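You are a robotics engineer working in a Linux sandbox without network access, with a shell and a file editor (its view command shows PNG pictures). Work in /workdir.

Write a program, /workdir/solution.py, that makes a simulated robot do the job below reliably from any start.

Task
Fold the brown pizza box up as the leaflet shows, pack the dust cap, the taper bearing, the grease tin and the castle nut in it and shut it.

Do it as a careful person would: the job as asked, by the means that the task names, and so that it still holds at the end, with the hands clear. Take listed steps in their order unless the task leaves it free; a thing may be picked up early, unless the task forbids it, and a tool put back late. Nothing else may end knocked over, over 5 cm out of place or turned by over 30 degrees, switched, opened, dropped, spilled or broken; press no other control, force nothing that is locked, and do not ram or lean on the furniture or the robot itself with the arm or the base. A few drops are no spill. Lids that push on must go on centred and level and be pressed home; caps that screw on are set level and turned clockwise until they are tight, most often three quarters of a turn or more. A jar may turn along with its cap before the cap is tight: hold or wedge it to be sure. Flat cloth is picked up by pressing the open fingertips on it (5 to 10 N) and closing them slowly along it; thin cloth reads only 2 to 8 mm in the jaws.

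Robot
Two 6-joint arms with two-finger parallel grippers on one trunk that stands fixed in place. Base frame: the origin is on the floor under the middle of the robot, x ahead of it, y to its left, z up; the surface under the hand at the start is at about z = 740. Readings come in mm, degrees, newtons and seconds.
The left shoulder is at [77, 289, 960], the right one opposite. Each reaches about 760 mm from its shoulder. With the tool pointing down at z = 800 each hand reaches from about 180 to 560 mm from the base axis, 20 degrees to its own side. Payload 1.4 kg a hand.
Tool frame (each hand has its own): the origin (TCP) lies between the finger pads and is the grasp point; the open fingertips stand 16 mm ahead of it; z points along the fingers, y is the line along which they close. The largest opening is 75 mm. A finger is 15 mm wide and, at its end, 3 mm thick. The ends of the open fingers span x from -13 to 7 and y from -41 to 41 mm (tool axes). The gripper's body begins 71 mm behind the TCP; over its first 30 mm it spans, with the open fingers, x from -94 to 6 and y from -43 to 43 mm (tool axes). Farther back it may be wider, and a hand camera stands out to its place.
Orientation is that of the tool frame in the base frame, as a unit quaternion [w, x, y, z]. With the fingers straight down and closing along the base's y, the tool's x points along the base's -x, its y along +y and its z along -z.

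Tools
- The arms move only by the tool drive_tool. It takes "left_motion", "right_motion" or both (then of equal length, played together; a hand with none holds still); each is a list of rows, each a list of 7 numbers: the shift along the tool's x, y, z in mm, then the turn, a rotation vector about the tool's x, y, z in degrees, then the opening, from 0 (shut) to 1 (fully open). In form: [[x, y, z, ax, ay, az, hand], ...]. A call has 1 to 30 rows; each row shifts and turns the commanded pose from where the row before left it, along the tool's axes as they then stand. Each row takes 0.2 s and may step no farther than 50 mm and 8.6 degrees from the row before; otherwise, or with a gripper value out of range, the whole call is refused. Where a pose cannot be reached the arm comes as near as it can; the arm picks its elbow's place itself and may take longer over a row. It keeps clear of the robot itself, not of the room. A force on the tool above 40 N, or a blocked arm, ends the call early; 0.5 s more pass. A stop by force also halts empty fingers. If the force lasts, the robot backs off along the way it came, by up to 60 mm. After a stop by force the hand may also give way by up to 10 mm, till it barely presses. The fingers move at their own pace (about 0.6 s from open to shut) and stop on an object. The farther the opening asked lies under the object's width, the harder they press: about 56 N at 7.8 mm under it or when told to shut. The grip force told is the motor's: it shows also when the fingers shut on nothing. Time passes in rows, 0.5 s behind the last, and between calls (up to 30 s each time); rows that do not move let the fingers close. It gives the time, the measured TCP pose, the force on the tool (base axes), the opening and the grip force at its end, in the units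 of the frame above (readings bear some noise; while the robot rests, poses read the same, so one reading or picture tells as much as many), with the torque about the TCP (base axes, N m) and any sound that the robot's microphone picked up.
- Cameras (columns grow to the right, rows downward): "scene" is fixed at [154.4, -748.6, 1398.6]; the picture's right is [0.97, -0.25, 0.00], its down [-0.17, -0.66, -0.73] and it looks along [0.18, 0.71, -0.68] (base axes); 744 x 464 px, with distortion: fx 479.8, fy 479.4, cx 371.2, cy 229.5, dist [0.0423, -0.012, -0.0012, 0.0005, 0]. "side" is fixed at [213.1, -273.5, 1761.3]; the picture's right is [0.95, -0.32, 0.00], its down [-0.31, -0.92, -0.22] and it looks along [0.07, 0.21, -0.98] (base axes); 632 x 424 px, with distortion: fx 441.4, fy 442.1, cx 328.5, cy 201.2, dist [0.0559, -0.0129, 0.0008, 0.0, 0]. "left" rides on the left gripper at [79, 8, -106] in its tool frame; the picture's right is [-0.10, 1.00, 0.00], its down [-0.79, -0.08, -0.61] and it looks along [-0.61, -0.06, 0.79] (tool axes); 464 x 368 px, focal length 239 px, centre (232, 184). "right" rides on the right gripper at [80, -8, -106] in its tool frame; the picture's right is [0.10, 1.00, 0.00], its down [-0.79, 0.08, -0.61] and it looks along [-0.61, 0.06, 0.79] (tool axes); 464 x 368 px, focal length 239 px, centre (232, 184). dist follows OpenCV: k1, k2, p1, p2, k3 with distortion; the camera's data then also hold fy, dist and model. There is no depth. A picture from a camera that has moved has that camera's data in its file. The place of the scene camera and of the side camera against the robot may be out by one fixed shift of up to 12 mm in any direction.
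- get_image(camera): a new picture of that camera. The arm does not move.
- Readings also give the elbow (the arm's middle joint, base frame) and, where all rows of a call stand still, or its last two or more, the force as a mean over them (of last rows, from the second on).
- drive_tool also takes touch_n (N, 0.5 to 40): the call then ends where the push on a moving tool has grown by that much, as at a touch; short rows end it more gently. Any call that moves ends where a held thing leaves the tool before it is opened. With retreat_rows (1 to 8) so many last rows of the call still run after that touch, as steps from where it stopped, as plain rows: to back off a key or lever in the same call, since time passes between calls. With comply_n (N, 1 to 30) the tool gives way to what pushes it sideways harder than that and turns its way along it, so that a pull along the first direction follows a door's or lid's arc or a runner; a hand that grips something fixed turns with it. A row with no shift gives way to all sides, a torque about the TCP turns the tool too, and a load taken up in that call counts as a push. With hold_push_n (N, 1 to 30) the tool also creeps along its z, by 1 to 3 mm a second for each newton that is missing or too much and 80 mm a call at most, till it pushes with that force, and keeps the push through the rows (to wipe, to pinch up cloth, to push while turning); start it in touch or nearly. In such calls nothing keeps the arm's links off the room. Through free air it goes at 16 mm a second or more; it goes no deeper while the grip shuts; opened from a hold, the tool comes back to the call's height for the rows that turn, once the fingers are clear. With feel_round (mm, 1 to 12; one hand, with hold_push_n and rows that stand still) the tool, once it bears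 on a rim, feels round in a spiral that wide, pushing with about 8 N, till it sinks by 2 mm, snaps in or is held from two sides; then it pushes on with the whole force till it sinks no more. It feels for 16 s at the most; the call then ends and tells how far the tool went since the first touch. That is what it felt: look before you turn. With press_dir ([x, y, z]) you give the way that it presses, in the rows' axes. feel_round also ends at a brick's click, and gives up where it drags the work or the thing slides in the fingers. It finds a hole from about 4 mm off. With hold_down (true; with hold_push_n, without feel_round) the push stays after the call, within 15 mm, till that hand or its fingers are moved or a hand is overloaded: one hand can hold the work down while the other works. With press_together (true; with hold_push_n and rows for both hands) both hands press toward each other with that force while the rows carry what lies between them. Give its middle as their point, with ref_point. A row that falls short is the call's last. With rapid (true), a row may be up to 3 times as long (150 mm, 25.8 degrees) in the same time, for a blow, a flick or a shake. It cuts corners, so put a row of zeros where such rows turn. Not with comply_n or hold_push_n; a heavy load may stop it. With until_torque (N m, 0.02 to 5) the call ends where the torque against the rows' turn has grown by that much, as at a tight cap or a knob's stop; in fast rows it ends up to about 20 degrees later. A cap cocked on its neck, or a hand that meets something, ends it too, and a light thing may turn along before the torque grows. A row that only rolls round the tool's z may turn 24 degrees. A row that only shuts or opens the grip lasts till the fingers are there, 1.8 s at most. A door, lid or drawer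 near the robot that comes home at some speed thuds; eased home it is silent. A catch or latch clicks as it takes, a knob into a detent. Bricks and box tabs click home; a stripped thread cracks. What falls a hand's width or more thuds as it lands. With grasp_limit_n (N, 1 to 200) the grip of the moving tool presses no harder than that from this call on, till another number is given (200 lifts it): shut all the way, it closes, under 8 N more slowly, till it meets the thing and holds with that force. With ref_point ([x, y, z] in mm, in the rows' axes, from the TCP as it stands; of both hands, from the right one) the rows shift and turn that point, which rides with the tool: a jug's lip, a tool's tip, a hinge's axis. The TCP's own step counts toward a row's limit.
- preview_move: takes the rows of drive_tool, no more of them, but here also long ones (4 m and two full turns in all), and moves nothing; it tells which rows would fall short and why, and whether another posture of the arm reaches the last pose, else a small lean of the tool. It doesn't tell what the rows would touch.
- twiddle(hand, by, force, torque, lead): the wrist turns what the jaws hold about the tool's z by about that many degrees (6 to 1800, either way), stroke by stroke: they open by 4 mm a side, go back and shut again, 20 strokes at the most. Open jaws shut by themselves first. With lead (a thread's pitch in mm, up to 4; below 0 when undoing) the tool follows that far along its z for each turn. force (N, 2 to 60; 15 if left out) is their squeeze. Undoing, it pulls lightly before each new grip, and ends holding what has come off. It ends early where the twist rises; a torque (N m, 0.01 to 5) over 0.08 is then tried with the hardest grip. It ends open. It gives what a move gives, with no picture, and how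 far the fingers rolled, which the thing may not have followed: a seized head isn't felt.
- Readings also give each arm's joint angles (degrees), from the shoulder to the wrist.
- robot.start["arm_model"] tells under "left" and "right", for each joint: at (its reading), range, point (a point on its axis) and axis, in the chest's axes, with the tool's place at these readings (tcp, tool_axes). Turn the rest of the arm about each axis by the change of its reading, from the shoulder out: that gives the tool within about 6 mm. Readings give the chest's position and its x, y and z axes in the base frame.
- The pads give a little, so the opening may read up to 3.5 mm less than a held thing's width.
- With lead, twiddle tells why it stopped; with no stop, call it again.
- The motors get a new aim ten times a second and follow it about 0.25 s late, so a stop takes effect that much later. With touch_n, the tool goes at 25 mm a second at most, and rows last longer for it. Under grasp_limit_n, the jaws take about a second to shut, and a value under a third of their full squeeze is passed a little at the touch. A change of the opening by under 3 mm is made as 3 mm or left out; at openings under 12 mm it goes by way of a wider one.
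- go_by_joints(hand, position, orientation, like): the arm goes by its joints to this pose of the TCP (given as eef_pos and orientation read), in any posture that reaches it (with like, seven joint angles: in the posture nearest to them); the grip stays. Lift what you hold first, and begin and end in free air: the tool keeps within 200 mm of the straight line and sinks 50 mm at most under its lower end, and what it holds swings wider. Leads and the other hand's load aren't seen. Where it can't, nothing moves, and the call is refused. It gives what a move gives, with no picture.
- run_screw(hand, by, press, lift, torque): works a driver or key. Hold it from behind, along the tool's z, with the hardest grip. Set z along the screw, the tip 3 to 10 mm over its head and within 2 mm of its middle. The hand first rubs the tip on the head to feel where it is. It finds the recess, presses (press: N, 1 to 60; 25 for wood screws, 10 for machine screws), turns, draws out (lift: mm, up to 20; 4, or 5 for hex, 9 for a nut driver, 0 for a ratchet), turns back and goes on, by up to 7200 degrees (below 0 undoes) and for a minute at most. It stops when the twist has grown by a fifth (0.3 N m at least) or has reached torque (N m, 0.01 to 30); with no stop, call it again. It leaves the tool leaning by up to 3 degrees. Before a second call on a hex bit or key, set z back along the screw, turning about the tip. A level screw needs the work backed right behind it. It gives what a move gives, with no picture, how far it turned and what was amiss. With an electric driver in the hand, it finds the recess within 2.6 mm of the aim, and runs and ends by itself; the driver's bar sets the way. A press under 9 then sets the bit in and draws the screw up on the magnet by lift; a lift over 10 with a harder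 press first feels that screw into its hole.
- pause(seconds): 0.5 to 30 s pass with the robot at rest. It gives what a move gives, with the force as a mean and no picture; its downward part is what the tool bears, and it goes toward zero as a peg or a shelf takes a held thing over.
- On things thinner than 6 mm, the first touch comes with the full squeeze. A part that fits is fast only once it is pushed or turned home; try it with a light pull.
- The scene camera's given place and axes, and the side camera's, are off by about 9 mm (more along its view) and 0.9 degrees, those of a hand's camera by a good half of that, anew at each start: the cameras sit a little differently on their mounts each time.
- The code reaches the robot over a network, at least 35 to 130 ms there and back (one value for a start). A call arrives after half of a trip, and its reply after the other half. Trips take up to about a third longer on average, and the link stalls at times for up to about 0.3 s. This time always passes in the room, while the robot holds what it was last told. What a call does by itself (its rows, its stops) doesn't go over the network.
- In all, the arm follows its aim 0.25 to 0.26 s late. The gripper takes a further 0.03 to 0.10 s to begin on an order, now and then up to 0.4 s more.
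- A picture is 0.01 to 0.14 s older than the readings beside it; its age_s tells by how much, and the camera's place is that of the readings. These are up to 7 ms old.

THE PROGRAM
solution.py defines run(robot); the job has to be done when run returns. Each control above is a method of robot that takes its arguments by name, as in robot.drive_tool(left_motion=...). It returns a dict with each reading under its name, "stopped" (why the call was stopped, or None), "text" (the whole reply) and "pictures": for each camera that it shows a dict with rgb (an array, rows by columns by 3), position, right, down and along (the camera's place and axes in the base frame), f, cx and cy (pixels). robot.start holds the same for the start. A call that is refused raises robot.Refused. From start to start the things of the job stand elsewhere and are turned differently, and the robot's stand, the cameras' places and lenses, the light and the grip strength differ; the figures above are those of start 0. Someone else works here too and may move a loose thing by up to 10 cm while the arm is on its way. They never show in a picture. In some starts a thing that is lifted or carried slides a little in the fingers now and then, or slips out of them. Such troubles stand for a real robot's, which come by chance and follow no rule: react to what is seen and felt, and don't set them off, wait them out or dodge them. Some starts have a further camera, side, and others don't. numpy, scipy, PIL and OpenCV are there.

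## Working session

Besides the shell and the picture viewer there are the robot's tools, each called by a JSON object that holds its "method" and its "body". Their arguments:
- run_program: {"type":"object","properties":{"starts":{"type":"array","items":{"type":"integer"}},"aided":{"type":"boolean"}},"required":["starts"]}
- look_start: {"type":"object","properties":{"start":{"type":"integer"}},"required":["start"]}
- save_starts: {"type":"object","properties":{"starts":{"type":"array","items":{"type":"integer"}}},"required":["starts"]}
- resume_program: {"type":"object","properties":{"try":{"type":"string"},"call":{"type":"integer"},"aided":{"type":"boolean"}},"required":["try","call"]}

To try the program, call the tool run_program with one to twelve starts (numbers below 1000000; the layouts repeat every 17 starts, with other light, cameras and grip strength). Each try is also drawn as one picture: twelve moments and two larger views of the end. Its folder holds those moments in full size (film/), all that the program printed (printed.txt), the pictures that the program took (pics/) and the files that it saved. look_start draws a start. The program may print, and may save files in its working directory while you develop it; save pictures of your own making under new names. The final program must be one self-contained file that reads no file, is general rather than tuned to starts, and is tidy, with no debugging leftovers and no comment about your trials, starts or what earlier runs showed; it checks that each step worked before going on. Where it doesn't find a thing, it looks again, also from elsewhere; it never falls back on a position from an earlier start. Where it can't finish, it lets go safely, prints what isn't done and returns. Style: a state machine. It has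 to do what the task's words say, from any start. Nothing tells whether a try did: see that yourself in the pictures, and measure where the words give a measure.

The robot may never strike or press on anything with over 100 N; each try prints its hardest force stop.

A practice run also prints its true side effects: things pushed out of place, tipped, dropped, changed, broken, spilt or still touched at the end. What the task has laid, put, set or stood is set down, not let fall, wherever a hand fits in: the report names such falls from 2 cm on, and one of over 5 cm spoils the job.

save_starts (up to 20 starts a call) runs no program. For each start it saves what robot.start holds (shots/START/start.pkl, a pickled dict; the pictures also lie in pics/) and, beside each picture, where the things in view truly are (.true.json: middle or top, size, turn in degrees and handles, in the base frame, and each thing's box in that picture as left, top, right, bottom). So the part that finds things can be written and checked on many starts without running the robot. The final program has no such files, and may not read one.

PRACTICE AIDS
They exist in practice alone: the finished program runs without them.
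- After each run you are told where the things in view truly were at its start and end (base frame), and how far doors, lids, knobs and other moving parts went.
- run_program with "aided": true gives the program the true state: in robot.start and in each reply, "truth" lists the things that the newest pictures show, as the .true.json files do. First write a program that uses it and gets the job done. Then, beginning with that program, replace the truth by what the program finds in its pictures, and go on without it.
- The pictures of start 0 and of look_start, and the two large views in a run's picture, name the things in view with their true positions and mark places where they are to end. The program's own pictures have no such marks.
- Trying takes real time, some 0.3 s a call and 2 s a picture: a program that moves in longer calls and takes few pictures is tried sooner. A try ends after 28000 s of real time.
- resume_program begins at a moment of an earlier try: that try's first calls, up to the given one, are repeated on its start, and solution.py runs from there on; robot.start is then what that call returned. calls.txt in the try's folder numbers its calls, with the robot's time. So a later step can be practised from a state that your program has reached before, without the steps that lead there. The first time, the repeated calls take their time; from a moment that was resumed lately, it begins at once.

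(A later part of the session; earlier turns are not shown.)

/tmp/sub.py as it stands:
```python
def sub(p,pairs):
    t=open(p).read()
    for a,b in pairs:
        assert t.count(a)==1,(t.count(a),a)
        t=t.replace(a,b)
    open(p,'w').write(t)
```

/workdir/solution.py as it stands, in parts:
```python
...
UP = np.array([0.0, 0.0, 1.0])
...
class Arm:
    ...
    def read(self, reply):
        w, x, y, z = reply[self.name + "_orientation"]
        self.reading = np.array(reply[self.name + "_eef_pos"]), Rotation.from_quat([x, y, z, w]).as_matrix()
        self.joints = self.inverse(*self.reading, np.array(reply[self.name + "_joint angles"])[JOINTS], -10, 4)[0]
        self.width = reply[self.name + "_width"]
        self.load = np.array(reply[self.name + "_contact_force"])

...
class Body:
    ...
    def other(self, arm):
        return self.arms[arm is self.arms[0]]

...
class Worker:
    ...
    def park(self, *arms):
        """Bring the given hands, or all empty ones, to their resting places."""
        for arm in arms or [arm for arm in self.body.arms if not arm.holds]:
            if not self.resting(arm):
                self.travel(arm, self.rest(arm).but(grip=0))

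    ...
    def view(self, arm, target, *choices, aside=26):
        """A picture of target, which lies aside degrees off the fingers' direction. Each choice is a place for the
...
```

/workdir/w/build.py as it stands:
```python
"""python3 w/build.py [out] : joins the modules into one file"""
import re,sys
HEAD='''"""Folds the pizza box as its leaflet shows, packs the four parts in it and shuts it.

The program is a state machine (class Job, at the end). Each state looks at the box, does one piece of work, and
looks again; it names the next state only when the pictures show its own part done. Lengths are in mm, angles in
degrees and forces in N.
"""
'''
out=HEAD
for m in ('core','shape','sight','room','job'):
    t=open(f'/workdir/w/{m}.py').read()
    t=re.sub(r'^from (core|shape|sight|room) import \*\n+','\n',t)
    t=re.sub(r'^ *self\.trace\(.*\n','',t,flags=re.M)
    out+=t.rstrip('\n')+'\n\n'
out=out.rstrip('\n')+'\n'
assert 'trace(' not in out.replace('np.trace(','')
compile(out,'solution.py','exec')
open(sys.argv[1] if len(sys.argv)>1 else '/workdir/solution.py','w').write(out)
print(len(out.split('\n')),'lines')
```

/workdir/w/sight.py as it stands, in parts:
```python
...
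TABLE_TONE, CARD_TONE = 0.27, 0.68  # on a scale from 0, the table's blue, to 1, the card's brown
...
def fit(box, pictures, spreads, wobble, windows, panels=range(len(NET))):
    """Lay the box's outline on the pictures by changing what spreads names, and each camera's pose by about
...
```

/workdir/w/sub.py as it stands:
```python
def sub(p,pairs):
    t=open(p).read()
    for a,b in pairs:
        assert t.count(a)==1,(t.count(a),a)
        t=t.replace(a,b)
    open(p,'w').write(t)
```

```bash
cd /workdir; sed -n 430,700p w/job.py
```

```text
        """Take the folded front wall by its faces, and keep hold of it."""
        if not self.front.holds:
            self.pinch_front()
            self.front.holds = "box"

    def release_box(self):
        arm = self.front
        if arm.holds:
            free, arm.holds = arm.aim.but(grip=36, force=NO_FORCE), None
            self.go(arm, free, free, free.but(UP * 60))

    def slew(self, goal, tilt=0.0):
        """Carry the held box until it lies like goal, and tip it about its front edge."""
        self.box = self.box.towards(goal, 1)
        self.worked()
        flat, pivot = self.box_grip(goal), self.at(0, -90.5)
        turn = rotation(np.cross(self.box.direction(REARWARD), UP) * tilt)
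        self.go(self.front, Way(pivot + turn @ (flat.tip - pivot), turn @ flat.turn, 0, -2 * UP), mm=12, degrees=4)

    def lid_way(self, back, lid, reach, clear=0.0, rise=30.0):
        """Shut fingers against the lid's outside, reach mm from its crease, or clear mm behind that place."""
        angle = back + lid
        face = max(angle, rise + 10)
        tip = hinge_of_lid(back) + (reach + 22) * slope(angle) - 22 * slope(face) - 4 * slope(face + 90)
        return Way(self.at(0, *tip + vec(clear, 0)), self.held((0.27, *-slope(rise)), NEARWARD), 0, pace=14)

    def lift_lid(self, back, lid, length, last):
        """From under its end lift the lid until the hand fits behind it, push the back wall upright right at the lid's
        crease, and only then move out on the lid and bend it by last. Pushed farther out, the lid would fold first
        and catch on the ears."""
        steep, reach = max(back, 62 - lid), np.interp(last, (0, 68), (62, 90))
        ways = [self.lid_way(b, lid, length - 24) for b in np.linspace(back, max(back, steep - 10), 6)]
        ways += [self.lid_way(steep, lid, length - 70), self.lid_way(20, 42, 14)]
        ways += [self.lid_way(b, lid + 10, 12, rise=np.interp(b, (30, 90), (30, 38))).but(pace=5) for b in np.linspace(30, 90, 7)]
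        ways += [self.lid_way(90, a, r, rise=np.interp(r, (12, 90), (38, 45))).but(pace=7)
                 for a, r in np.linspace((lid + 10, 12), (last, reach), 7)[1:]]
        self.go(self.rear, *ways)

    def get_under_lid(self, length):
        """Bring the fingers under the lid's end; a lid that lies flat is lifted by tipping the held box meanwhile.
        Gives the angles of back wall and lid at which they then are."""
        back, lid = self.box.angles["back"] - 3, self.box.angles["lid"]
        flat = back + lid < 11 and self.front.holds
        if flat:
            back = 11 - lid
            self.slew(self.box, tilt=13)
        self.travel(self.rear, self.lid_way(back, lid, length - 24, 42), clear=WALL * sin(back) + length * sin(back + lid) + 70)
        self.go(self.rear, self.lid_way(back, lid, length - 24))
        if flat:
            self.slew(self.box)
        return back, lid

    def raise_lid(self, last):
        """With the box held. The lid's crease is bent too, so that the lid stays high enough for work on its wings."""
        back, lid = self.get_under_lid(212)
        rest = settled(last - 5)
        self.worked({"back": 39, "lid": rest, "flap": 0})
        self.lift_lid(back, lid, 212, last)
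        self.dwell()
        self.trace(self.rear, "lid", 0)
        self.go(self.rear, *[self.lid_way(b, rest + a, 80) for b, a in ((90, 15), (78, 7), (62, 2), (46, 0))],
                self.lid_way(42, rest, 110, 20), self.lid_way(42, rest, 200, 40))

    # ---- the parts
    def part_grip(self, place, heading, lean):
        """The fingertips on the floor about a part, leaning towards the camera's side, which lies at this heading."""
        side = vec(*slope(heading), 0)
        turn = axes(-UP - side * tan(lean), side)
        floor = CARD if self.box.contains(place) else 0.0
        return Way(place + UP * (floor + toe(turn)) - 6 * tan(lean) * side, turn, OPEN)

    def nearest_arm(self, place):
        return self.body.arms[bool(place[1] < 0)]

    def best_grip(self, arm, name, place, leans):
        """The most room that the hand can have about a part at this place, and its heading and lean for that."""
        cloud = self.obstacles(but=name).data
        obstacles, choices = cKDTree(cloud[cloud[:, 2] > TABLE + 8]), []
        to_shoulder = np.degrees(np.arctan2(*(arm.points[0] - place)[1::-1]))
        for lean in leans:
            for turned in range(-105, 106, 15) if lean == 0 else (-30, -15, 0, 15, 30):
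                way = self.part_grip(place, to_shoulder + turned, lean)
                ways = [way, way.but(UP * 30), way.but(UP * 70)]
                room = min(arm.leeway(ways), self.gap(arm, ways, obstacles) + 4, 14)
                choices.append((room - abs(lean) / 8 - abs(turned) / 60, room, to_shoulder + turned, lean))
        return max(choices)[1:]

    def locate(self, name):
        """Look at a part from close by; if it is not there, all over the table."""
        for views in (SURVEY, SECOND_SURVEY, SURVEY, ()):
            place = self.parts[name]
            arm = self.nearest_arm(place)
            sides = [rotation(UP * turned) @ unit((arm.points[0] - place) * LEVEL) for turned in (0, 45, -45, 85, -85)]
            self.park(self.body.other(arm))
            picture = self.view(arm, place, *[(place + far * side + UP * high, side)
                                              for far, high in ((70, 270), (130, 270), (200, 290), (270, 310)) for side in sides], aside=16)
            if self.sight_part(name, [picture], 170):
                if norm(self.parts[name] - place) < 30:
                    return
            else:
                self.sight_part(name, self.survey(views), 1400)
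        raise Trouble(f"the {name} is not to be seen")

    def land(self, arm, way, heights):
        """Go down through these heights over a waypoint until the fingers bear; gives the height just before that."""
        for height in heights:
            self.go(arm, way.but(UP * height), mm=4)
            if arm.load[2] > self.BEARING:
                return height + 1.5
        return height

    def pick(self, arm, name, leans, deeper):
        """Take a part and lift it a little. Gives the hand's lean."""
        room, heading, lean = self.best_grip(arm, name, self.parts[name], leans)
        self.expect(room > 0, f"there is no room to take the {name}")
        way = self.part_grip(self.parts[name], heading, lean)
        self.park(self.body.other(arm))
        self.travel(arm, way.but(UP * 22))
        self.spare_height = self.land(arm, way, (14, 6, 3, *np.arange(1, -deeper - 1.5, -2)))
        self.expect(self.spare_height < 8, f"a finger has come down on the {name}")
        way = way.but(UP * self.spare_height)
        self.go(arm, *[way.but(grip=0)] * 4, grasp_limit_n=35)
        self.trace(arm, f"pick{lean}", arm.now.tip[2] - TABLE)
        self.expect(20 < arm.width < 62, f"the {name} is not in the jaws")
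        arm.holds, self.source = name, way.but(-UP * self.spare_height)
        self.go(arm, way.but(UP * 14, grip=0), mm=4)
        self.expect(20 < arm.width < 62, f"the {name} has slipped out")
        return lean

    def put(self, arm, way, clear):
        """Set the held part down."""
        name = arm.holds
        try:
            self.travel(arm, way.but(UP * 12, grip=0), clear)
            way = way.but(UP * self.land(arm, way.but(grip=0), self.spare_height + vec(5, 1.5)))
        finally:
            self.parts[name] = (arm.now.tip - 6 * arm.now.turn[:, 2]) * LEVEL + TABLE * UP
        self.trace(arm, "put", arm.now.tip[2] - TABLE)
        self.expect(20 < arm.width < 62, f"the {name} has slipped out")
        free, arm.holds = way.but(grip=min(OPEN, arm.width + 10)), None
        self.go(arm, free, free, free, free.but(UP * 70))

    def carry(self, name, places, leans, clear, deeper):
        """Bring a part to the first of these places at which there is room for the hand."""
        arm = self.nearest_arm(self.parts[name])
        lean = self.pick(arm, name, leans, deeper)
        for place in places:
            room, heading, _ = self.best_grip(arm, name, place, [lean])
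            if room > 2:
                self.trace(arm, f"to{self.box.local(place)[:2].round()}h{heading:.0f}", room)
                return self.put(arm, self.part_grip(place, heading, lean), clear)
        raise Trouble(f"there is no room to set the {name} down")

    # ---- shutting
    def close_lid(self):
        """One hand brings the lid over; the other tucks the flap in while the first backs the box."""
        front, rear = self.front, self.rear
        flap = self.box.angles["flap"]

        def tuck(gape, bent, push=0.0, slack=0.0, down=0.0):
            """One fingertip on the lid, which gapes by this angle, and one on the flap."""
            along, drop = slope(180 - gape), slope(180 + bent - gape)
            crease = hinge_of_lid(90) + 168 * along
            upper = crease - 20 * along + 1.5 * slope(90 - gape)
            lower = crease + 23 * drop + 1.5 * slope(90 + bent - gape)
            across, grip = unit(upper - lower), norm(upper - lower) + slack
            return Way(self.at(-8, *(upper - across * grip / 2)), self.held((0, across[1], -across[0]), NEARWARD), grip,
                       self.box.direction((0, push, -down)), 5)

        def press(gape, lean, down):
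            upper = vec(89, 54) + 148 * slope(180 - gape)
            return Way(self.at(-8, *(upper - slope(lean) * 15)), self.held((0, *slope(lean - 90)), NEARWARD), 30, -down * UP, 5)

        def stop(end, gap, push=0.0):
            return Way(self.at(-8 * (end < 0), end * (92.5 + gap), 28), self.held((0, -end, -1), NEARWARD), 0,
                       self.box.direction((0, -end * push, 0)))

        self.travel(front, stop(-1, 12))
        self.go(front, stop(-1, 0), mm=5)
        back, lid = self.get_under_lid(168)
        self.worked({"back": 90, "lid": 90, "flap": 90})
        self.lift_lid(back, lid, 168, 70)
        self.trace(rear, f"lid{(rear.now.tip - rear.aim.tip).round()}", 0)
        self.go(front, stop(-1, 30), stop(-1, 35).but(UP * 95), tuck(22, flap, slack=8).but(UP * 14), tuck(22, flap))
        self.go(rear, rear.aim.but(self.box.direction((0, 20, 20))), stop(1, 22).but(UP * 60), stop(1, 22), stop(1, 0).but(pace=5))
        self.trace(front, "backed", 0)
        bents = np.linspace(flap, 110, 7)[1:]
        pushes = np.interp(bents, (flap, 110), (1, 7))
        self.body.move({front: [tuck(22, b, p) for b, p in zip(bents, pushes)], rear: [stop(1, 0, p) for p in pushes]})
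        self.trace(front, "tuck", 0)
        self.go(front, *[tuck(g, 108, 7, down=d) for g, d in ((18, 0), (15, 1), (12, 2), (9, 3), (7, 3))])
        self.trace(front, "in", 0)
        self.body.move({front: [press(7, lean, 3) for lean in (40, 30, 20, 12)], rear: [stop(1, 0, 2)]})
        self.go(front, *[press(g, 12, d) for g, d in ((4, 4), (2, 6), (1, 8), (1, 9), (1, 9))])
        self.dwell()
        self.trace(front, "down", 0)
        self.go(front, press(0, 12, 0), press(0, 12, 0).but(UP * 60))
        self.go(rear, stop(1, 25), stop(1, 25).but(UP * 70))

    def press_lid(self):
        way = Way(self.at(0, -58, 52.5), self.held(-UP, FRONTWARD), 50)
        self.travel(self.front, way.but(UP * 22), clear=90)
        self.worked({"back": 90, "lid": 90})
        self.go(self.front, *[way.but(force=-push * UP) for push in (1, 1)], mm=4)
        self.dwell()
        self.trace(self.front, "pressed", self.front.now.tip[2] - TABLE)
        self.go(self.front, way.but(UP * 10), way.but(UP * 50, pace=20), mm=4)

    def let_go(self):
        """Set down what is held, open the jaws and draw both hands back and up."""
        for arm in self.body.arms:
            if arm.holds in PARTS and arm.width > 20:
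                self.put(arm, self.source, 40)
        paths = {}
        for arm in self.body.arms:
            arm.holds, free = None, arm.now.but(grip=min(OPEN, arm.width + 18))
            arm.settle(free.grip)
            away = [free.but(UP * up - back * free.turn[:, 2]) for back, up in ((0, 0), (0, 2), (25, 6), (40, 25), (45, 55))]
            paths[arm] = [free] + [way for way in away if free.tip[2] < TABLE + 200 and arm.reaches(way)]
        self.body.move(paths, mm=12)
        if self.box:
            self.worked()


# ------------------------------------------------------------ state machine

EARS = {-1: ("far front ear", "near front ear"), 1: ("far back ear", "near back ear")}
SLOTS = [(33, -31), (-33, -31), (33, 35), (-33, 35)]
LEANS = (0, 15, -15, 28, -25, 40)


class Job(Hands):
    """Each state looks, and either does one piece of work and stays, or finds its part done and names the next."""

    PATIENCE = 8
    STATES = {"finding": "find the things", "clearing": "clear a place for folding", "placing": "bring the blank within reach",
              "sides": "fold the sides up", "ears": "fold the ears in", "front_wall": "roll the front wall over",
              "back_wall": "fold the back wall up", "wings": "fold the wings in", "flap": "fold the flap in",
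              "packing": "pack the parts", "shutting": "shut the lid"}

    def __init__(self, robot):
        super().__init__(robot)
        self.tries, self.packed = Counter(), set()
        self.setbacks = (Trouble, robot.Refused, ValueError, IndexError)  # the last two come of pictures that show nothing

    def run(self, state="finding"):
        while state != "done":
            try:
                state = getattr(self, state)()
            except self.setbacks as trouble:
                print(f"{state}: {trouble}")
                self.tries["trouble", state] += 1
                self.recover()
                if self.tries["trouble", state] > self.PATIENCE or isinstance(trouble, Hopeless):
                    todo = list(self.STATES.values())[list(self.STATES).index(state):]
                    print("Not done: " + ", ".join(todo) + ".")
                    break
        else:
            print("The box is folded, packed and shut.")
        self.recover(self.park)

    def recover(self, how=None):
        for _ in range(3):
            try:
                return (how or self.let_go)()
            except self.setbacks as trouble:
                print(f"drawing back: {trouble}")
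                how = self.let_go

    def attempt(self, what, most):
        """Counts a try at something, and gives the number of earlier ones."""
```

```bash
cd /workdir; sed -n '614p;1671p' solution.py; grep -n "" w/sight.py | sed -n 1,354p | cut -d: -f2- | head -360
```

```text
                signs = np.where((values[:, :-24] > CARD_TONE) & (values[:, 24:] < TABLE_TONE), values[:, 8:-16] - values[:, 16:-8], 0)
                                              for far, high in ((70, 270), (130, 270), (200, 290), (270, 310)) for side in sides], aside=16)
from shape import *

# ------------------------------------------------------------------- sight

TABLE_TONE, CARD_TONE = 0.27, 0.68  # on a scale from 0, the table's blue, to 1, the card's brown


def descend(misses, spreads, scale, start=None, rounds=2):
    """The changes, of the given prior spreads, that make the misses small; a miss far beyond scale counts little.
    Also gives the information matrix and the misses that remain."""
    x = np.zeros(len(spreads)) if start is None else start
    for _ in range(rounds):
        left = misses(x)
        rates = np.array([(misses(x + 0.01 * step) - left) / 0.01 for step in np.eye(len(x))]).T
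        for _ in range(8):
            weighted = rates.T / (1 + (left / scale) ** 2)
            information = weighted @ rates + np.diag(spreads ** -2.0)
            step = -np.linalg.solve(information, weighted @ left + x / spreads ** 2)
            x, left = x + step, left + rates @ step
    return x, information, left


class Picture:
    """A picture, with the place and the axes of the camera that took it."""

    def __init__(self, shot, arm=None):
        self.eye, self.turn = arm.camera(arm.joints) if arm else camera_pose(shot)
        self.focal, self.middle = vec(shot["f"], shot.get("fy", shot["f"])), vec(shot["cx"], shot["cy"])
        self.distortion = shot.get("dist", (0.0,) * 5)
        logs = np.log(cv2.GaussianBlur(shot["rgb"].astype(np.float32), (0, 0), 0.7) + 8)
        self.light, warmth = logs.mean(2), logs[..., 0] - logs[..., 2]
        bluish = logs[(warmth < -0.13) & (self.light > 4.2)]
        red, green, blue = np.median(bluish - bluish[:, 2:], 0) if len(bluish) > 3000 else np.float32([-0.33, -0.18, 0])
        self.tone = (warmth - (red - blue)) / 0.72
        self.red = logs[..., 0] - logs[..., 1] - (red - green) + 0.45 * (red - blue)
        smooth = cv2.GaussianBlur(self.light, (0, 0), 0.7)
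        self.busy = np.hypot(cv2.Sobel(smooth, -1, 1, 0), cv2.Sobel(smooth, -1, 0, 1)) / 8
        self.lines = cv2.GaussianBlur(np.minimum(self.busy, 0.12), (0, 0), 1.0) / 0.12
        self.open = np.ones(warmth.shape, np.float32)
        if arm:
            hand = arm.now
            for hull in (*both_fingers(FINGER_HULL, hand.grip), PALM_HULL):
                corners = cv2.convexHull(self.project(hand.tip - GIVE + hull @ hand.turn.T).astype(np.int32))
                cv2.polylines(cv2.fillPoly(self.open, [corners], 0), [corners], True, 0, 15)

    def project(self, points, nudge=np.zeros(6)):
        """Pixels of points, as if the camera were shifted and turned by nudge along its own axes."""
        seen = ((points - self.eye) @ self.turn - nudge[:3]) @ rotation(nudge[3:])
        depth = np.maximum(seen[..., 2], 0.4 * np.abs(seen[..., :2]).max(-1) + 1e-6)
        x, y = seen[..., 0] / depth, seen[..., 1] / depth
        k1, k2, p1, p2, k3 = self.distortion
        square = np.minimum(x * x + y * y, 1.5)
        gain = 1 + square * (k1 + square * (k2 + square * k3))
        bent = (x * gain + 2 * p1 * x * y + p2 * (square + 2 * x * x), y * gain + 2 * p2 * x * y + p1 * (square + 2 * y * y))
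        return np.stack(bent, -1) * self.focal + self.middle

    def hide(self, balls):
        """Leave out what these balls cover."""
        depths = (balls[:, :3] - self.eye) @ self.turn[:, 2]
        for pixel, depth, radius in zip(self.project(balls[:, :3]), depths, balls[:, 3]):
            if depth > 60:
                cv2.circle(self.open, tuple(map(int, pixel)), int(self.focal[0] * (radius + 12) / depth), 0, -1)

    def cover(self, outlines):
        """The pixels that flat shapes cover."""
        mask = np.zeros(self.tone.shape, np.uint8)
        for outline in outlines:
            cv2.fillPoly(mask, [np.round(8 * self.project(outline)).astype(np.int32)], 1, shift=3)
        return mask

    def nudge(self, nudge):
        self.eye, self.turn = self.eye + self.turn @ nudge[:3], self.turn @ rotation(nudge[3:])

    def sample(self, layer, pixels):
        """A layer's values at a table of pixels; NaN outside the picture and on the camera's own gripper."""
        if not pixels.size:
            return np.zeros(pixels.shape[:2])
        pixels = pixels.astype(np.float32)
        values, shown = (cv2.remap(image, pixels, None, cv2.INTER_LINEAR) for image in (layer, self.open))
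        return np.where(shown > 0.99, values, np.nan)

    def plan_view(self, points, slant):
        """The pixels of a table of points; those seen at more than this slant are put outside the picture."""
        rays = points - self.eye
        steep = np.hypot(rays[..., 0], rays[..., 1]) < -slant * rays[..., 2]
        return np.where(steep[..., None], self.project(points), -9.0)

    def profiles(self, layer, points, across, offsets):
        """A layer's values across rims, with the rims' pixels and normals."""
        pixels = self.project(points)
        normals = self.project(points + across) - pixels
        along = self.project(points + np.cross(across, points - self.eye) / 200) - pixels
        along /= np.linalg.norm(along, axis=1, keepdims=True) + 1e-9
        normals -= along * (normals * along).sum(1, keepdims=True)
        normals /= np.linalg.norm(normals, axis=1, keepdims=True) + 1e-9
        return self.sample(layer, pixels[:, None] + offsets[:, None] * normals[:, None]), pixels, normals

    def match(self, box, window, panels):
        """Look across the rims of these panels, window pixels each way: for the step from card to table along the
        outline, and for a line along cut edges. Gives the rims where one is found, its pixels and normals, and how
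        many rims lie in the picture."""
        offsets, found, shown = np.arange(-window - 3, window + 3.1, 0.25), [], 0
        nearness = np.exp(-(offsets[12:-12] / window) ** 2 / 3)
        for against_table in (True, False) if window < 5 else (True,):
            rims = box.outline(self.eye, max(5.0, window / 2)) if against_table else box.cut_edges(self.eye, panels)
            numbers, flat, points, across = (column[np.isin(rims[0], panels)] for column in rims)
            values, pixels, normals = self.profiles(self.tone, points, across, offsets)
            if against_table:
                signs = np.where((values[:, :-24] > CARD_TONE) & (values[:, 24:] < TABLE_TONE), values[:, 8:-16] - values[:, 16:-8], 0)
                shown = int(np.isfinite(values[:, len(offsets) // 2]).sum())
            else:
                lines = self.profiles(self.lines, points, across, offsets)[0]
                signs = (lines[:, 12:-12] - np.maximum(lines[:, :-24], lines[:, 24:])) * (values > CARD_TONE).all(1)[:, None]
            signs = np.nan_to_num(signs) * nearness
            marks = pixels + offsets[signs.argmax(1) + 12, None] * normals
            found.append([column[signs.max(1) > 0.12] for column in (numbers, flat, marks, normals)])
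        return [np.concatenate(column) for column in zip(*found)], shown


def search(box, picture, reach, turn, blur):
    """Try the box at all places within reach, turned by up to turn degrees either way. Gives the best, and the
    share of its outline that then has card blur mm inside it and table blur mm outside."""
    _, _, points, across = box.outline(picture.eye, 2 * blur)
    pairs = np.array([points - blur * across, points + blur * across])[:, ::1 + len(points) // 110] - box.centre
    steps = np.arange(-(reach // blur), reach // blur + 0.5) * blur
    shifts = np.stack(np.meshgrid(steps, steps, 0.0), -1).reshape(-1, 1, 3)
    kind = (picture.tone > CARD_TONE).astype(np.float32) - (picture.tone < TABLE_TONE)
    best = -1.0, {}
    for yaw in np.linspace(-turn, turn, 1 + 2 * int(np.ceil(4 * turn / blur))):
        inside, outside = (np.nan_to_num(picture.sample(kind, picture.project(box.centre + shifts + side)))
                           for side in pairs @ rotation(UP * yaw).T)
        scores = ((inside > 0.5) & (outside < -0.5)).mean(1) - 0.5 * (inside < -0.5).mean(1)
        x, y, _ = shifts[scores.argmax(), 0]
        best = max(best, (scores.max(), {"x": x, "y": y, "yaw": yaw}), key=lambda found: found[0])
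    return box.changed(best[1]), best[0]


def fit(box, pictures, spreads, wobble, windows, panels=range(len(NET))):
    """Lay the box's outline on the pictures by changing what spreads names, and each camera's pose by about
    wobble (mm, degrees). Gives the box, the cameras' nudges, the information matrix and the share that fits."""
    names, count = list(spreads), len(spreads)
    priors = np.r_[list(spreads.values()), np.tile(np.repeat(wobble, 3), len(pictures))]
    x, eyes = np.zeros(len(priors)), [(picture.eye, picture.turn) for picture in pictures]
    changed = lambda x: box.changed(dict(zip(names, x)))

    def misses(x):
        return np.concatenate([
            ((picture.project(changed(x).place(numbers, flat), nudge) - marks) * normals).sum(1)
            for picture, nudge, ((numbers, flat, marks, normals), _) in zip(pictures, x[count:].reshape(-1, 6), matches)])

    for window in windows:
        matches = []
        for picture, nudge, eye in zip(pictures, x[count:].reshape(-1, 6), eyes):
            picture.nudge(nudge)
            matches.append(picture.match(changed(x), window, panels))
            picture.eye, picture.turn = eye
        x, information, left = descend(misses, priors, max(0.6, window / 6), x, rounds=1)
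    share = (np.abs(left) < 1.2).sum() / max(1, sum(shown for _, shown in matches))
    return changed(x), x[count:].reshape(-1, 6), information, share, int((np.abs(left) < 1.2).sum())


def spot_blank(pictures, flip):
    """The flat blank's likeliest place, how well it shows there, and how many points of its outline fit closely."""
    box, score = max((search(Box(410, 0, 0, flip), picture, 240, 90, 20) for picture in pictures), key=lambda found: found[1])
    fits = [fit(search(box, picture, 60, 10, 12)[0], [picture], {}, (30, 5), (20, 12, 6, 3, 2)) for picture in pictures]
    return box, score, sum(count for *_, count in fits)


class Sighting:
    """Pictures of the half-folded box. table is the outline of what is sure to be bare table."""

    def __init__(self, pictures, table):
        self.pictures = pictures
        self.grounds = [picture.open * ((picture.tone > CARD_TONE) * picture.cover([table]).astype(np.float32)
                                        - (picture.tone < TABLE_TONE)) for picture in pictures]

    def score(self, box, panels):
        """How well the box agrees with the pictures: in the card and table that it covers, and in the lines along
        the cut edges of these panels."""
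        outlines = [np.c_[panel[4], np.zeros(len(panel[4]))] @ turn.T + shift for panel, turn, shift in zip(NET, *box.frames())]
        score = 0.0
        for picture, ground in zip(self.pictures, self.grounds):
            lines = picture.sample(picture.lines, picture.project(box.cut_edges(picture.eye, panels)[2])[None])
            score += np.nansum(lines - 0.3) + (ground * picture.cover(outlines)).sum() / 12
        return score

    def sweep(self, box, moves, steps):
        """The best of the boxes whose creases are turned by one of the steps times moves."""
        panels = [number for name in moves for number in carried_by(name)]
        trials = [(box.changed({name: step * share for name, share in moves.items()}), step) for step in steps]
        trials = [(trial, step) for trial, step in trials
                  if not step or all(RESTS[name][0] <= trial.angles[name] <= RESTS[name][1] for name in moves)]
        return max(trials, key=lambda trial: self.score(trial[0], panels) - min((trial[1] / 10) ** 2, 4 + abs(trial[1]) / 40))[0]

    def settle(self, box, doubts):
        for steps in (np.arange(-132, 133, 4.0), np.arange(-6, 6.1, 1.5)):
            for name, parent, *_ in (panel for panel in NET if panel[0] in doubts):
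                box = self.sweep(box, {name: 1}, steps)
                if parent in doubts and " " not in name:
                    box = self.sweep(box, {parent: 1, name: -1.25 if name == "lid" else -1}, steps)
        return box

    def measure(self, box, doubts, locked):
        """The box as the pictures show it. The creases in doubts may be anywhere, most likely as in box or as doubts
        has them from before; those in locked are as in box."""
        loose = [number for name in doubts for number in carried_by(name)]
        place, leaves = {"x": 15, "y": 15, "yaw": 4}, {name: box.angles[name] for name in doubts if len(carried_by(name)) == 1}
        box = fit(box, self.pictures, place, (1, 0.25), (18, 10, 5), np.setdiff1d(range(len(NET)), loose))[0]
        starts = [box.changed({name: share * (before - box.angles[name]) for name, before in doubts.items()})
                  for share in ((0, 0.5, 1) if len(doubts) > 1 else (0,))]
        box = max(enumerate(self.settle(start, doubts) for start in starts),
                  key=lambda found: self.score(found[1], loose) - 3 * found[0])[1]
        spreads = {name: 4.0 if name in doubts else 1.5 for name in PANELS[1:] if name not in locked}
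        box = fit(box, self.pictures, {**place, **spreads}, (1, 0.25), (8, 4, 2.5))[0]
        if leaves:
            box = self.settle(box.changed({name: angle - box.angles[name] for name, angle in leaves.items()}), leaves)
            box = fit(box, self.pictures, {**place, **spreads}, (1, 0.25), (4, 2.5))[0]
        return box

    def share(self, box):
        """How much of the box's outline the pictures bear out."""
        right = wrong = 0
        for picture, ground in zip(self.pictures, self.grounds):
            inside, outside = picture.profiles(ground, *box.outline(picture.eye, 8)[2:], vec(-3, 3))[0].T
            right += ((inside > -0.5) & (outside < -0.5)).sum()
            wrong += ((inside < -0.5) | (outside > 0.5)).sum()
        return right / (right + wrong + 10)


class Calibration:
    """Finds the errors of both arms' readings from their cameras' views of the flat blank."""

    SPREADS = vec(1, 1.5, 1.5, 4, 3, 3, 14, 8, 6, 1, 1, 1, 6, 6, 6, 0.6, 0.6, 0.6)
    SCATTER = np.diag(np.repeat([0.4, 0.12], 3) ** 2)

    def __init__(self, arms):
        self.arms, self.views, self.places = arms, [], []

    def begin(self, box):
        """The blank lies somewhere new."""
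        self.places.append(box)

    def forget(self):
        """Drop the views of the blank's last place."""
        self.places.pop()
        self.views = [view for view in self.views if view["place"] < len(self.places)]
        self.solve()

    def add(self, arm, picture):
        box = self.places[-1]
        for reach in (0, 72):
            found = search(box, picture, reach, 10, 12)[0] if reach else box
            _, nudges, information, share, count = fit(found, [picture], {}, (30, 5), (20, 12, 6, 3, 2))
            if share > 0.55 and count > 60:
                picture.nudge(nudges[0])
                weight = np.linalg.cholesky(np.linalg.inv(4 * np.linalg.inv(information) + self.SCATTER)).T
                self.views.append(dict(arm=arm, joints=arm.joints, place=len(self.places) - 1, weight=weight,
                                       eye=found.local(picture.eye), turn=found.basis().T @ picture.turn))
                self.solve()
                return True
        return False

    def solve(self):
        """Gives how badly each view fits, in units of its own scatter."""
        def unpack(x):
            moves = [dict(zip(("x", "y", "yaw"), move)) for move in x[36:].reshape(-1, 3)]
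            return dict(zip(self.arms, x[:36].reshape(2, 18))), [box.changed(move) for box, move in zip(self.places, moves)]

        def misses(x):
            (errors, places), rows = unpack(x), [np.zeros(0)]
            for view in self.views:
                (eye, turn), box = view["arm"].camera(view["joints"], errors[view["arm"]]), places[view["place"]]
                shift, twist = (box.local(eye) - view["eye"]) @ view["turn"], view["turn"].T @ box.basis().T @ turn
                rows.append(view["weight"] @ np.r_[shift, rotvec(twist)])
            return np.concatenate(rows)

        spreads = np.r_[self.SPREADS, self.SPREADS, np.tile((60, 60, 10), len(self.places))]
        x = np.r_[self.arms[0].errors, self.arms[1].errors, np.zeros(3 * len(self.places))]
        for scale in (40, 2.5):
            x, _, left = descend(misses, spreads, scale, x, rounds=1)
        errors, self.places = unpack(x)
        for arm in self.arms:
            arm.errors = errors[arm]
        return np.sqrt((left.reshape(-1, 6) ** 2).mean(1))


def grid(low, high, step, height):
    return np.stack(np.meshgrid(np.arange(low[0], high[0], step), np.arange(low[1], high[1], step), float(height),
                                indexing="ij"), -1)[:, :, 0]


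def disc(outer, inner=-1.0):
    """A filter that averages over a disc or a ring."""
    span = np.arange(-int(outer), int(outer) + 1)
    shape = (np.hypot(span[:, None], span) <= outer) & (np.hypot(span[:, None], span) > inner)
    return (shape / shape.sum()).astype(np.float32)


def oddness(picture, box, points):
    """For a table of points: how unlike bare table or card each looks, whether it is seen at all, and the layers
    of tone, redness and busyness."""
    pixels = picture.plan_view(points, 1.3)
    layers = [picture.sample(layer, pixels) for layer in (picture.tone, picture.red, picture.busy)]
    (tone, red, busy), coarse = layers, points[::2, ::2] - picture.eye
    boxed = np.isfinite(box.hit(picture.eye, coarse.reshape(-1, 3))).reshape(coarse.shape[:2]).astype(np.uint8)
    boxed = cv2.resize(cv2.dilate(boxed, None), tone.shape[::-1]) > 0
    plain = (tone < TABLE_TONE) | (boxed & (tone > CARD_TONE) & (tone < 1.75) & (red < 0.24))
    seen = np.isfinite(tone).astype(np.float32)
    return np.nan_to_num(np.maximum(~plain, np.clip((busy - 0.03) / 0.04, 0, 1))).astype(np.float32) * seen, seen, layers


def filled(picture, box, place):
    """How much of a small patch about a place something covers."""
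    odd, seen, _ = oddness(picture, box, grid(place - 12, place + 13, 2.0, TABLE + 16))
    return odd.sum() / (seen.sum() + 20)


def spot_parts(picture, box, low, high):
    """The small round things between two corners that stand out from the table or the card. For each a row:
    x, y, how clearly it shows, and its tone, its redness and how busy its surface is."""
    points = grid(low, high, 2.0, TABLE + 10)
    odd, seen, layers = oddness(picture, box, points)
    mean = lambda layer, shape: cv2.filter2D(layer, -1, shape, borderType=cv2.BORDER_CONSTANT)
    scores = []
    for radius in (8, 13):
        inside, around = disc(radius), disc(radius + 9, radius + 4)
        score = mean(odd, inside) - 1.2 * mean(odd, around) / (mean(seen, around) + 1e-3)
        scores.append(score * (mean(seen, disc(radius + 5)) > 0.99) * (mean(seen, around) > 0.75))
    best, found = np.maximum(*scores), []
    while best.max() > 0.5:
        cell = np.unravel_index(best.argmax(), best.shape)
        big, middle = scores[1][cell] > scores[0][cell] - 0.1, points[cell]
        for _ in range(3):
            apart = np.linalg.norm(points - middle, axis=2)
            weight = odd * (apart < (36 if big else 26))
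            middle = np.einsum("ij,ijk->k", weight, points) / weight.sum()
        steepness = (picture.eye - middle)[2] / norm(picture.eye - middle)
        found.append([*middle[:2], best[cell] * steepness ** 4, *(np.nanmean(layer[apart < 16]) for layer in layers)])
        best[(apart < 40) | (best == best[cell])] = 0
    return found


def gather(spots):
    """Join the spots that several views show at one place. Gives each thing's colour, its place, and how busy
    its surface is; the best seen comes first."""
    groups, things = [], []
    for spot in sorted(map(np.array, spots), key=lambda spot: -spot[2]):
        group = next((group for group in groups if norm(group[0][:2] - spot[:2]) < 30), None)
        group.append(spot) if group else groups.append([spot])
    for group in sorted(map(np.array, groups), key=lambda group: -group[:, 2].sum()):
        x, y, _, tone, red, busy = np.average(group, 0, group[:, 2])
        colour = "red" if red > 0.08 + 0.12 * tone else "brass" if tone > 0.72 else "steel"
        things.append((colour, vec(x, y, TABLE), busy))
    return things
```

```bash
cd /workdir; python3 - <<'EOF'
exec(open('/workdir/w/sub.py').read())
sub('/workdir/w/sight.py',[
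('''                signs = np.where((values[:, :-24] > CARD_TONE) & (values[:, 24:] < TABLE_TONE), values[:, 8:-16] - values[:, 16:-8], 0)
''','''                crossed = (values[:, :-24] > CARD_TONE) & (values[:, 24:] < TABLE_TONE)
                signs = np.where(crossed, values[:, 8:-16] - values[:, 16:-8], 0)
'''),
('''Gives the box, the cameras' nudges, the information matrix and the share that fits."""''',
 '''Gives the box, the cameras' nudges, the information matrix, and the share and the number
    of the outline's points that fit."""'''),
])
sub('/workdir/w/job.py',[
('''            self.park(self.body.other(arm))
            picture = self.view(arm, place, *[(place + far * side + UP * high, side)
                                              for far, high in ((70, 270), (130, 270), (200, 290), (270, 310)) for side in sides], aside=16)
''','''            eyes = [(place + far * side + UP * high, side)
                    for far, high in ((70, 270), (130, 270), (200, 290), (270, 310)) for side in sides]
            self.park(self.body.other(arm))
            picture = self.view(arm, place, *eyes, aside=16)
'''),
])
EOF
export OMP_NUM_THREADS=1 OPENBLAS_NUM_THREADS=1; python3 w/build.py; python3 -c "import ast;ast.parse(open('solution.py').read())"; python3 w/dry.py 3 | cut -c1-200; cp solution.py w/built_090.py; grep -c "workdir\|self.trace" solution.py
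```

```text
2008 lines

!The box is folded, packed and shut. 3 t 1244 calls 465 pics 90 cpu 38 {'rock gap': 0} ['dust cap', 'taper bearing', 'grease tin', 'castle nut']
0
```

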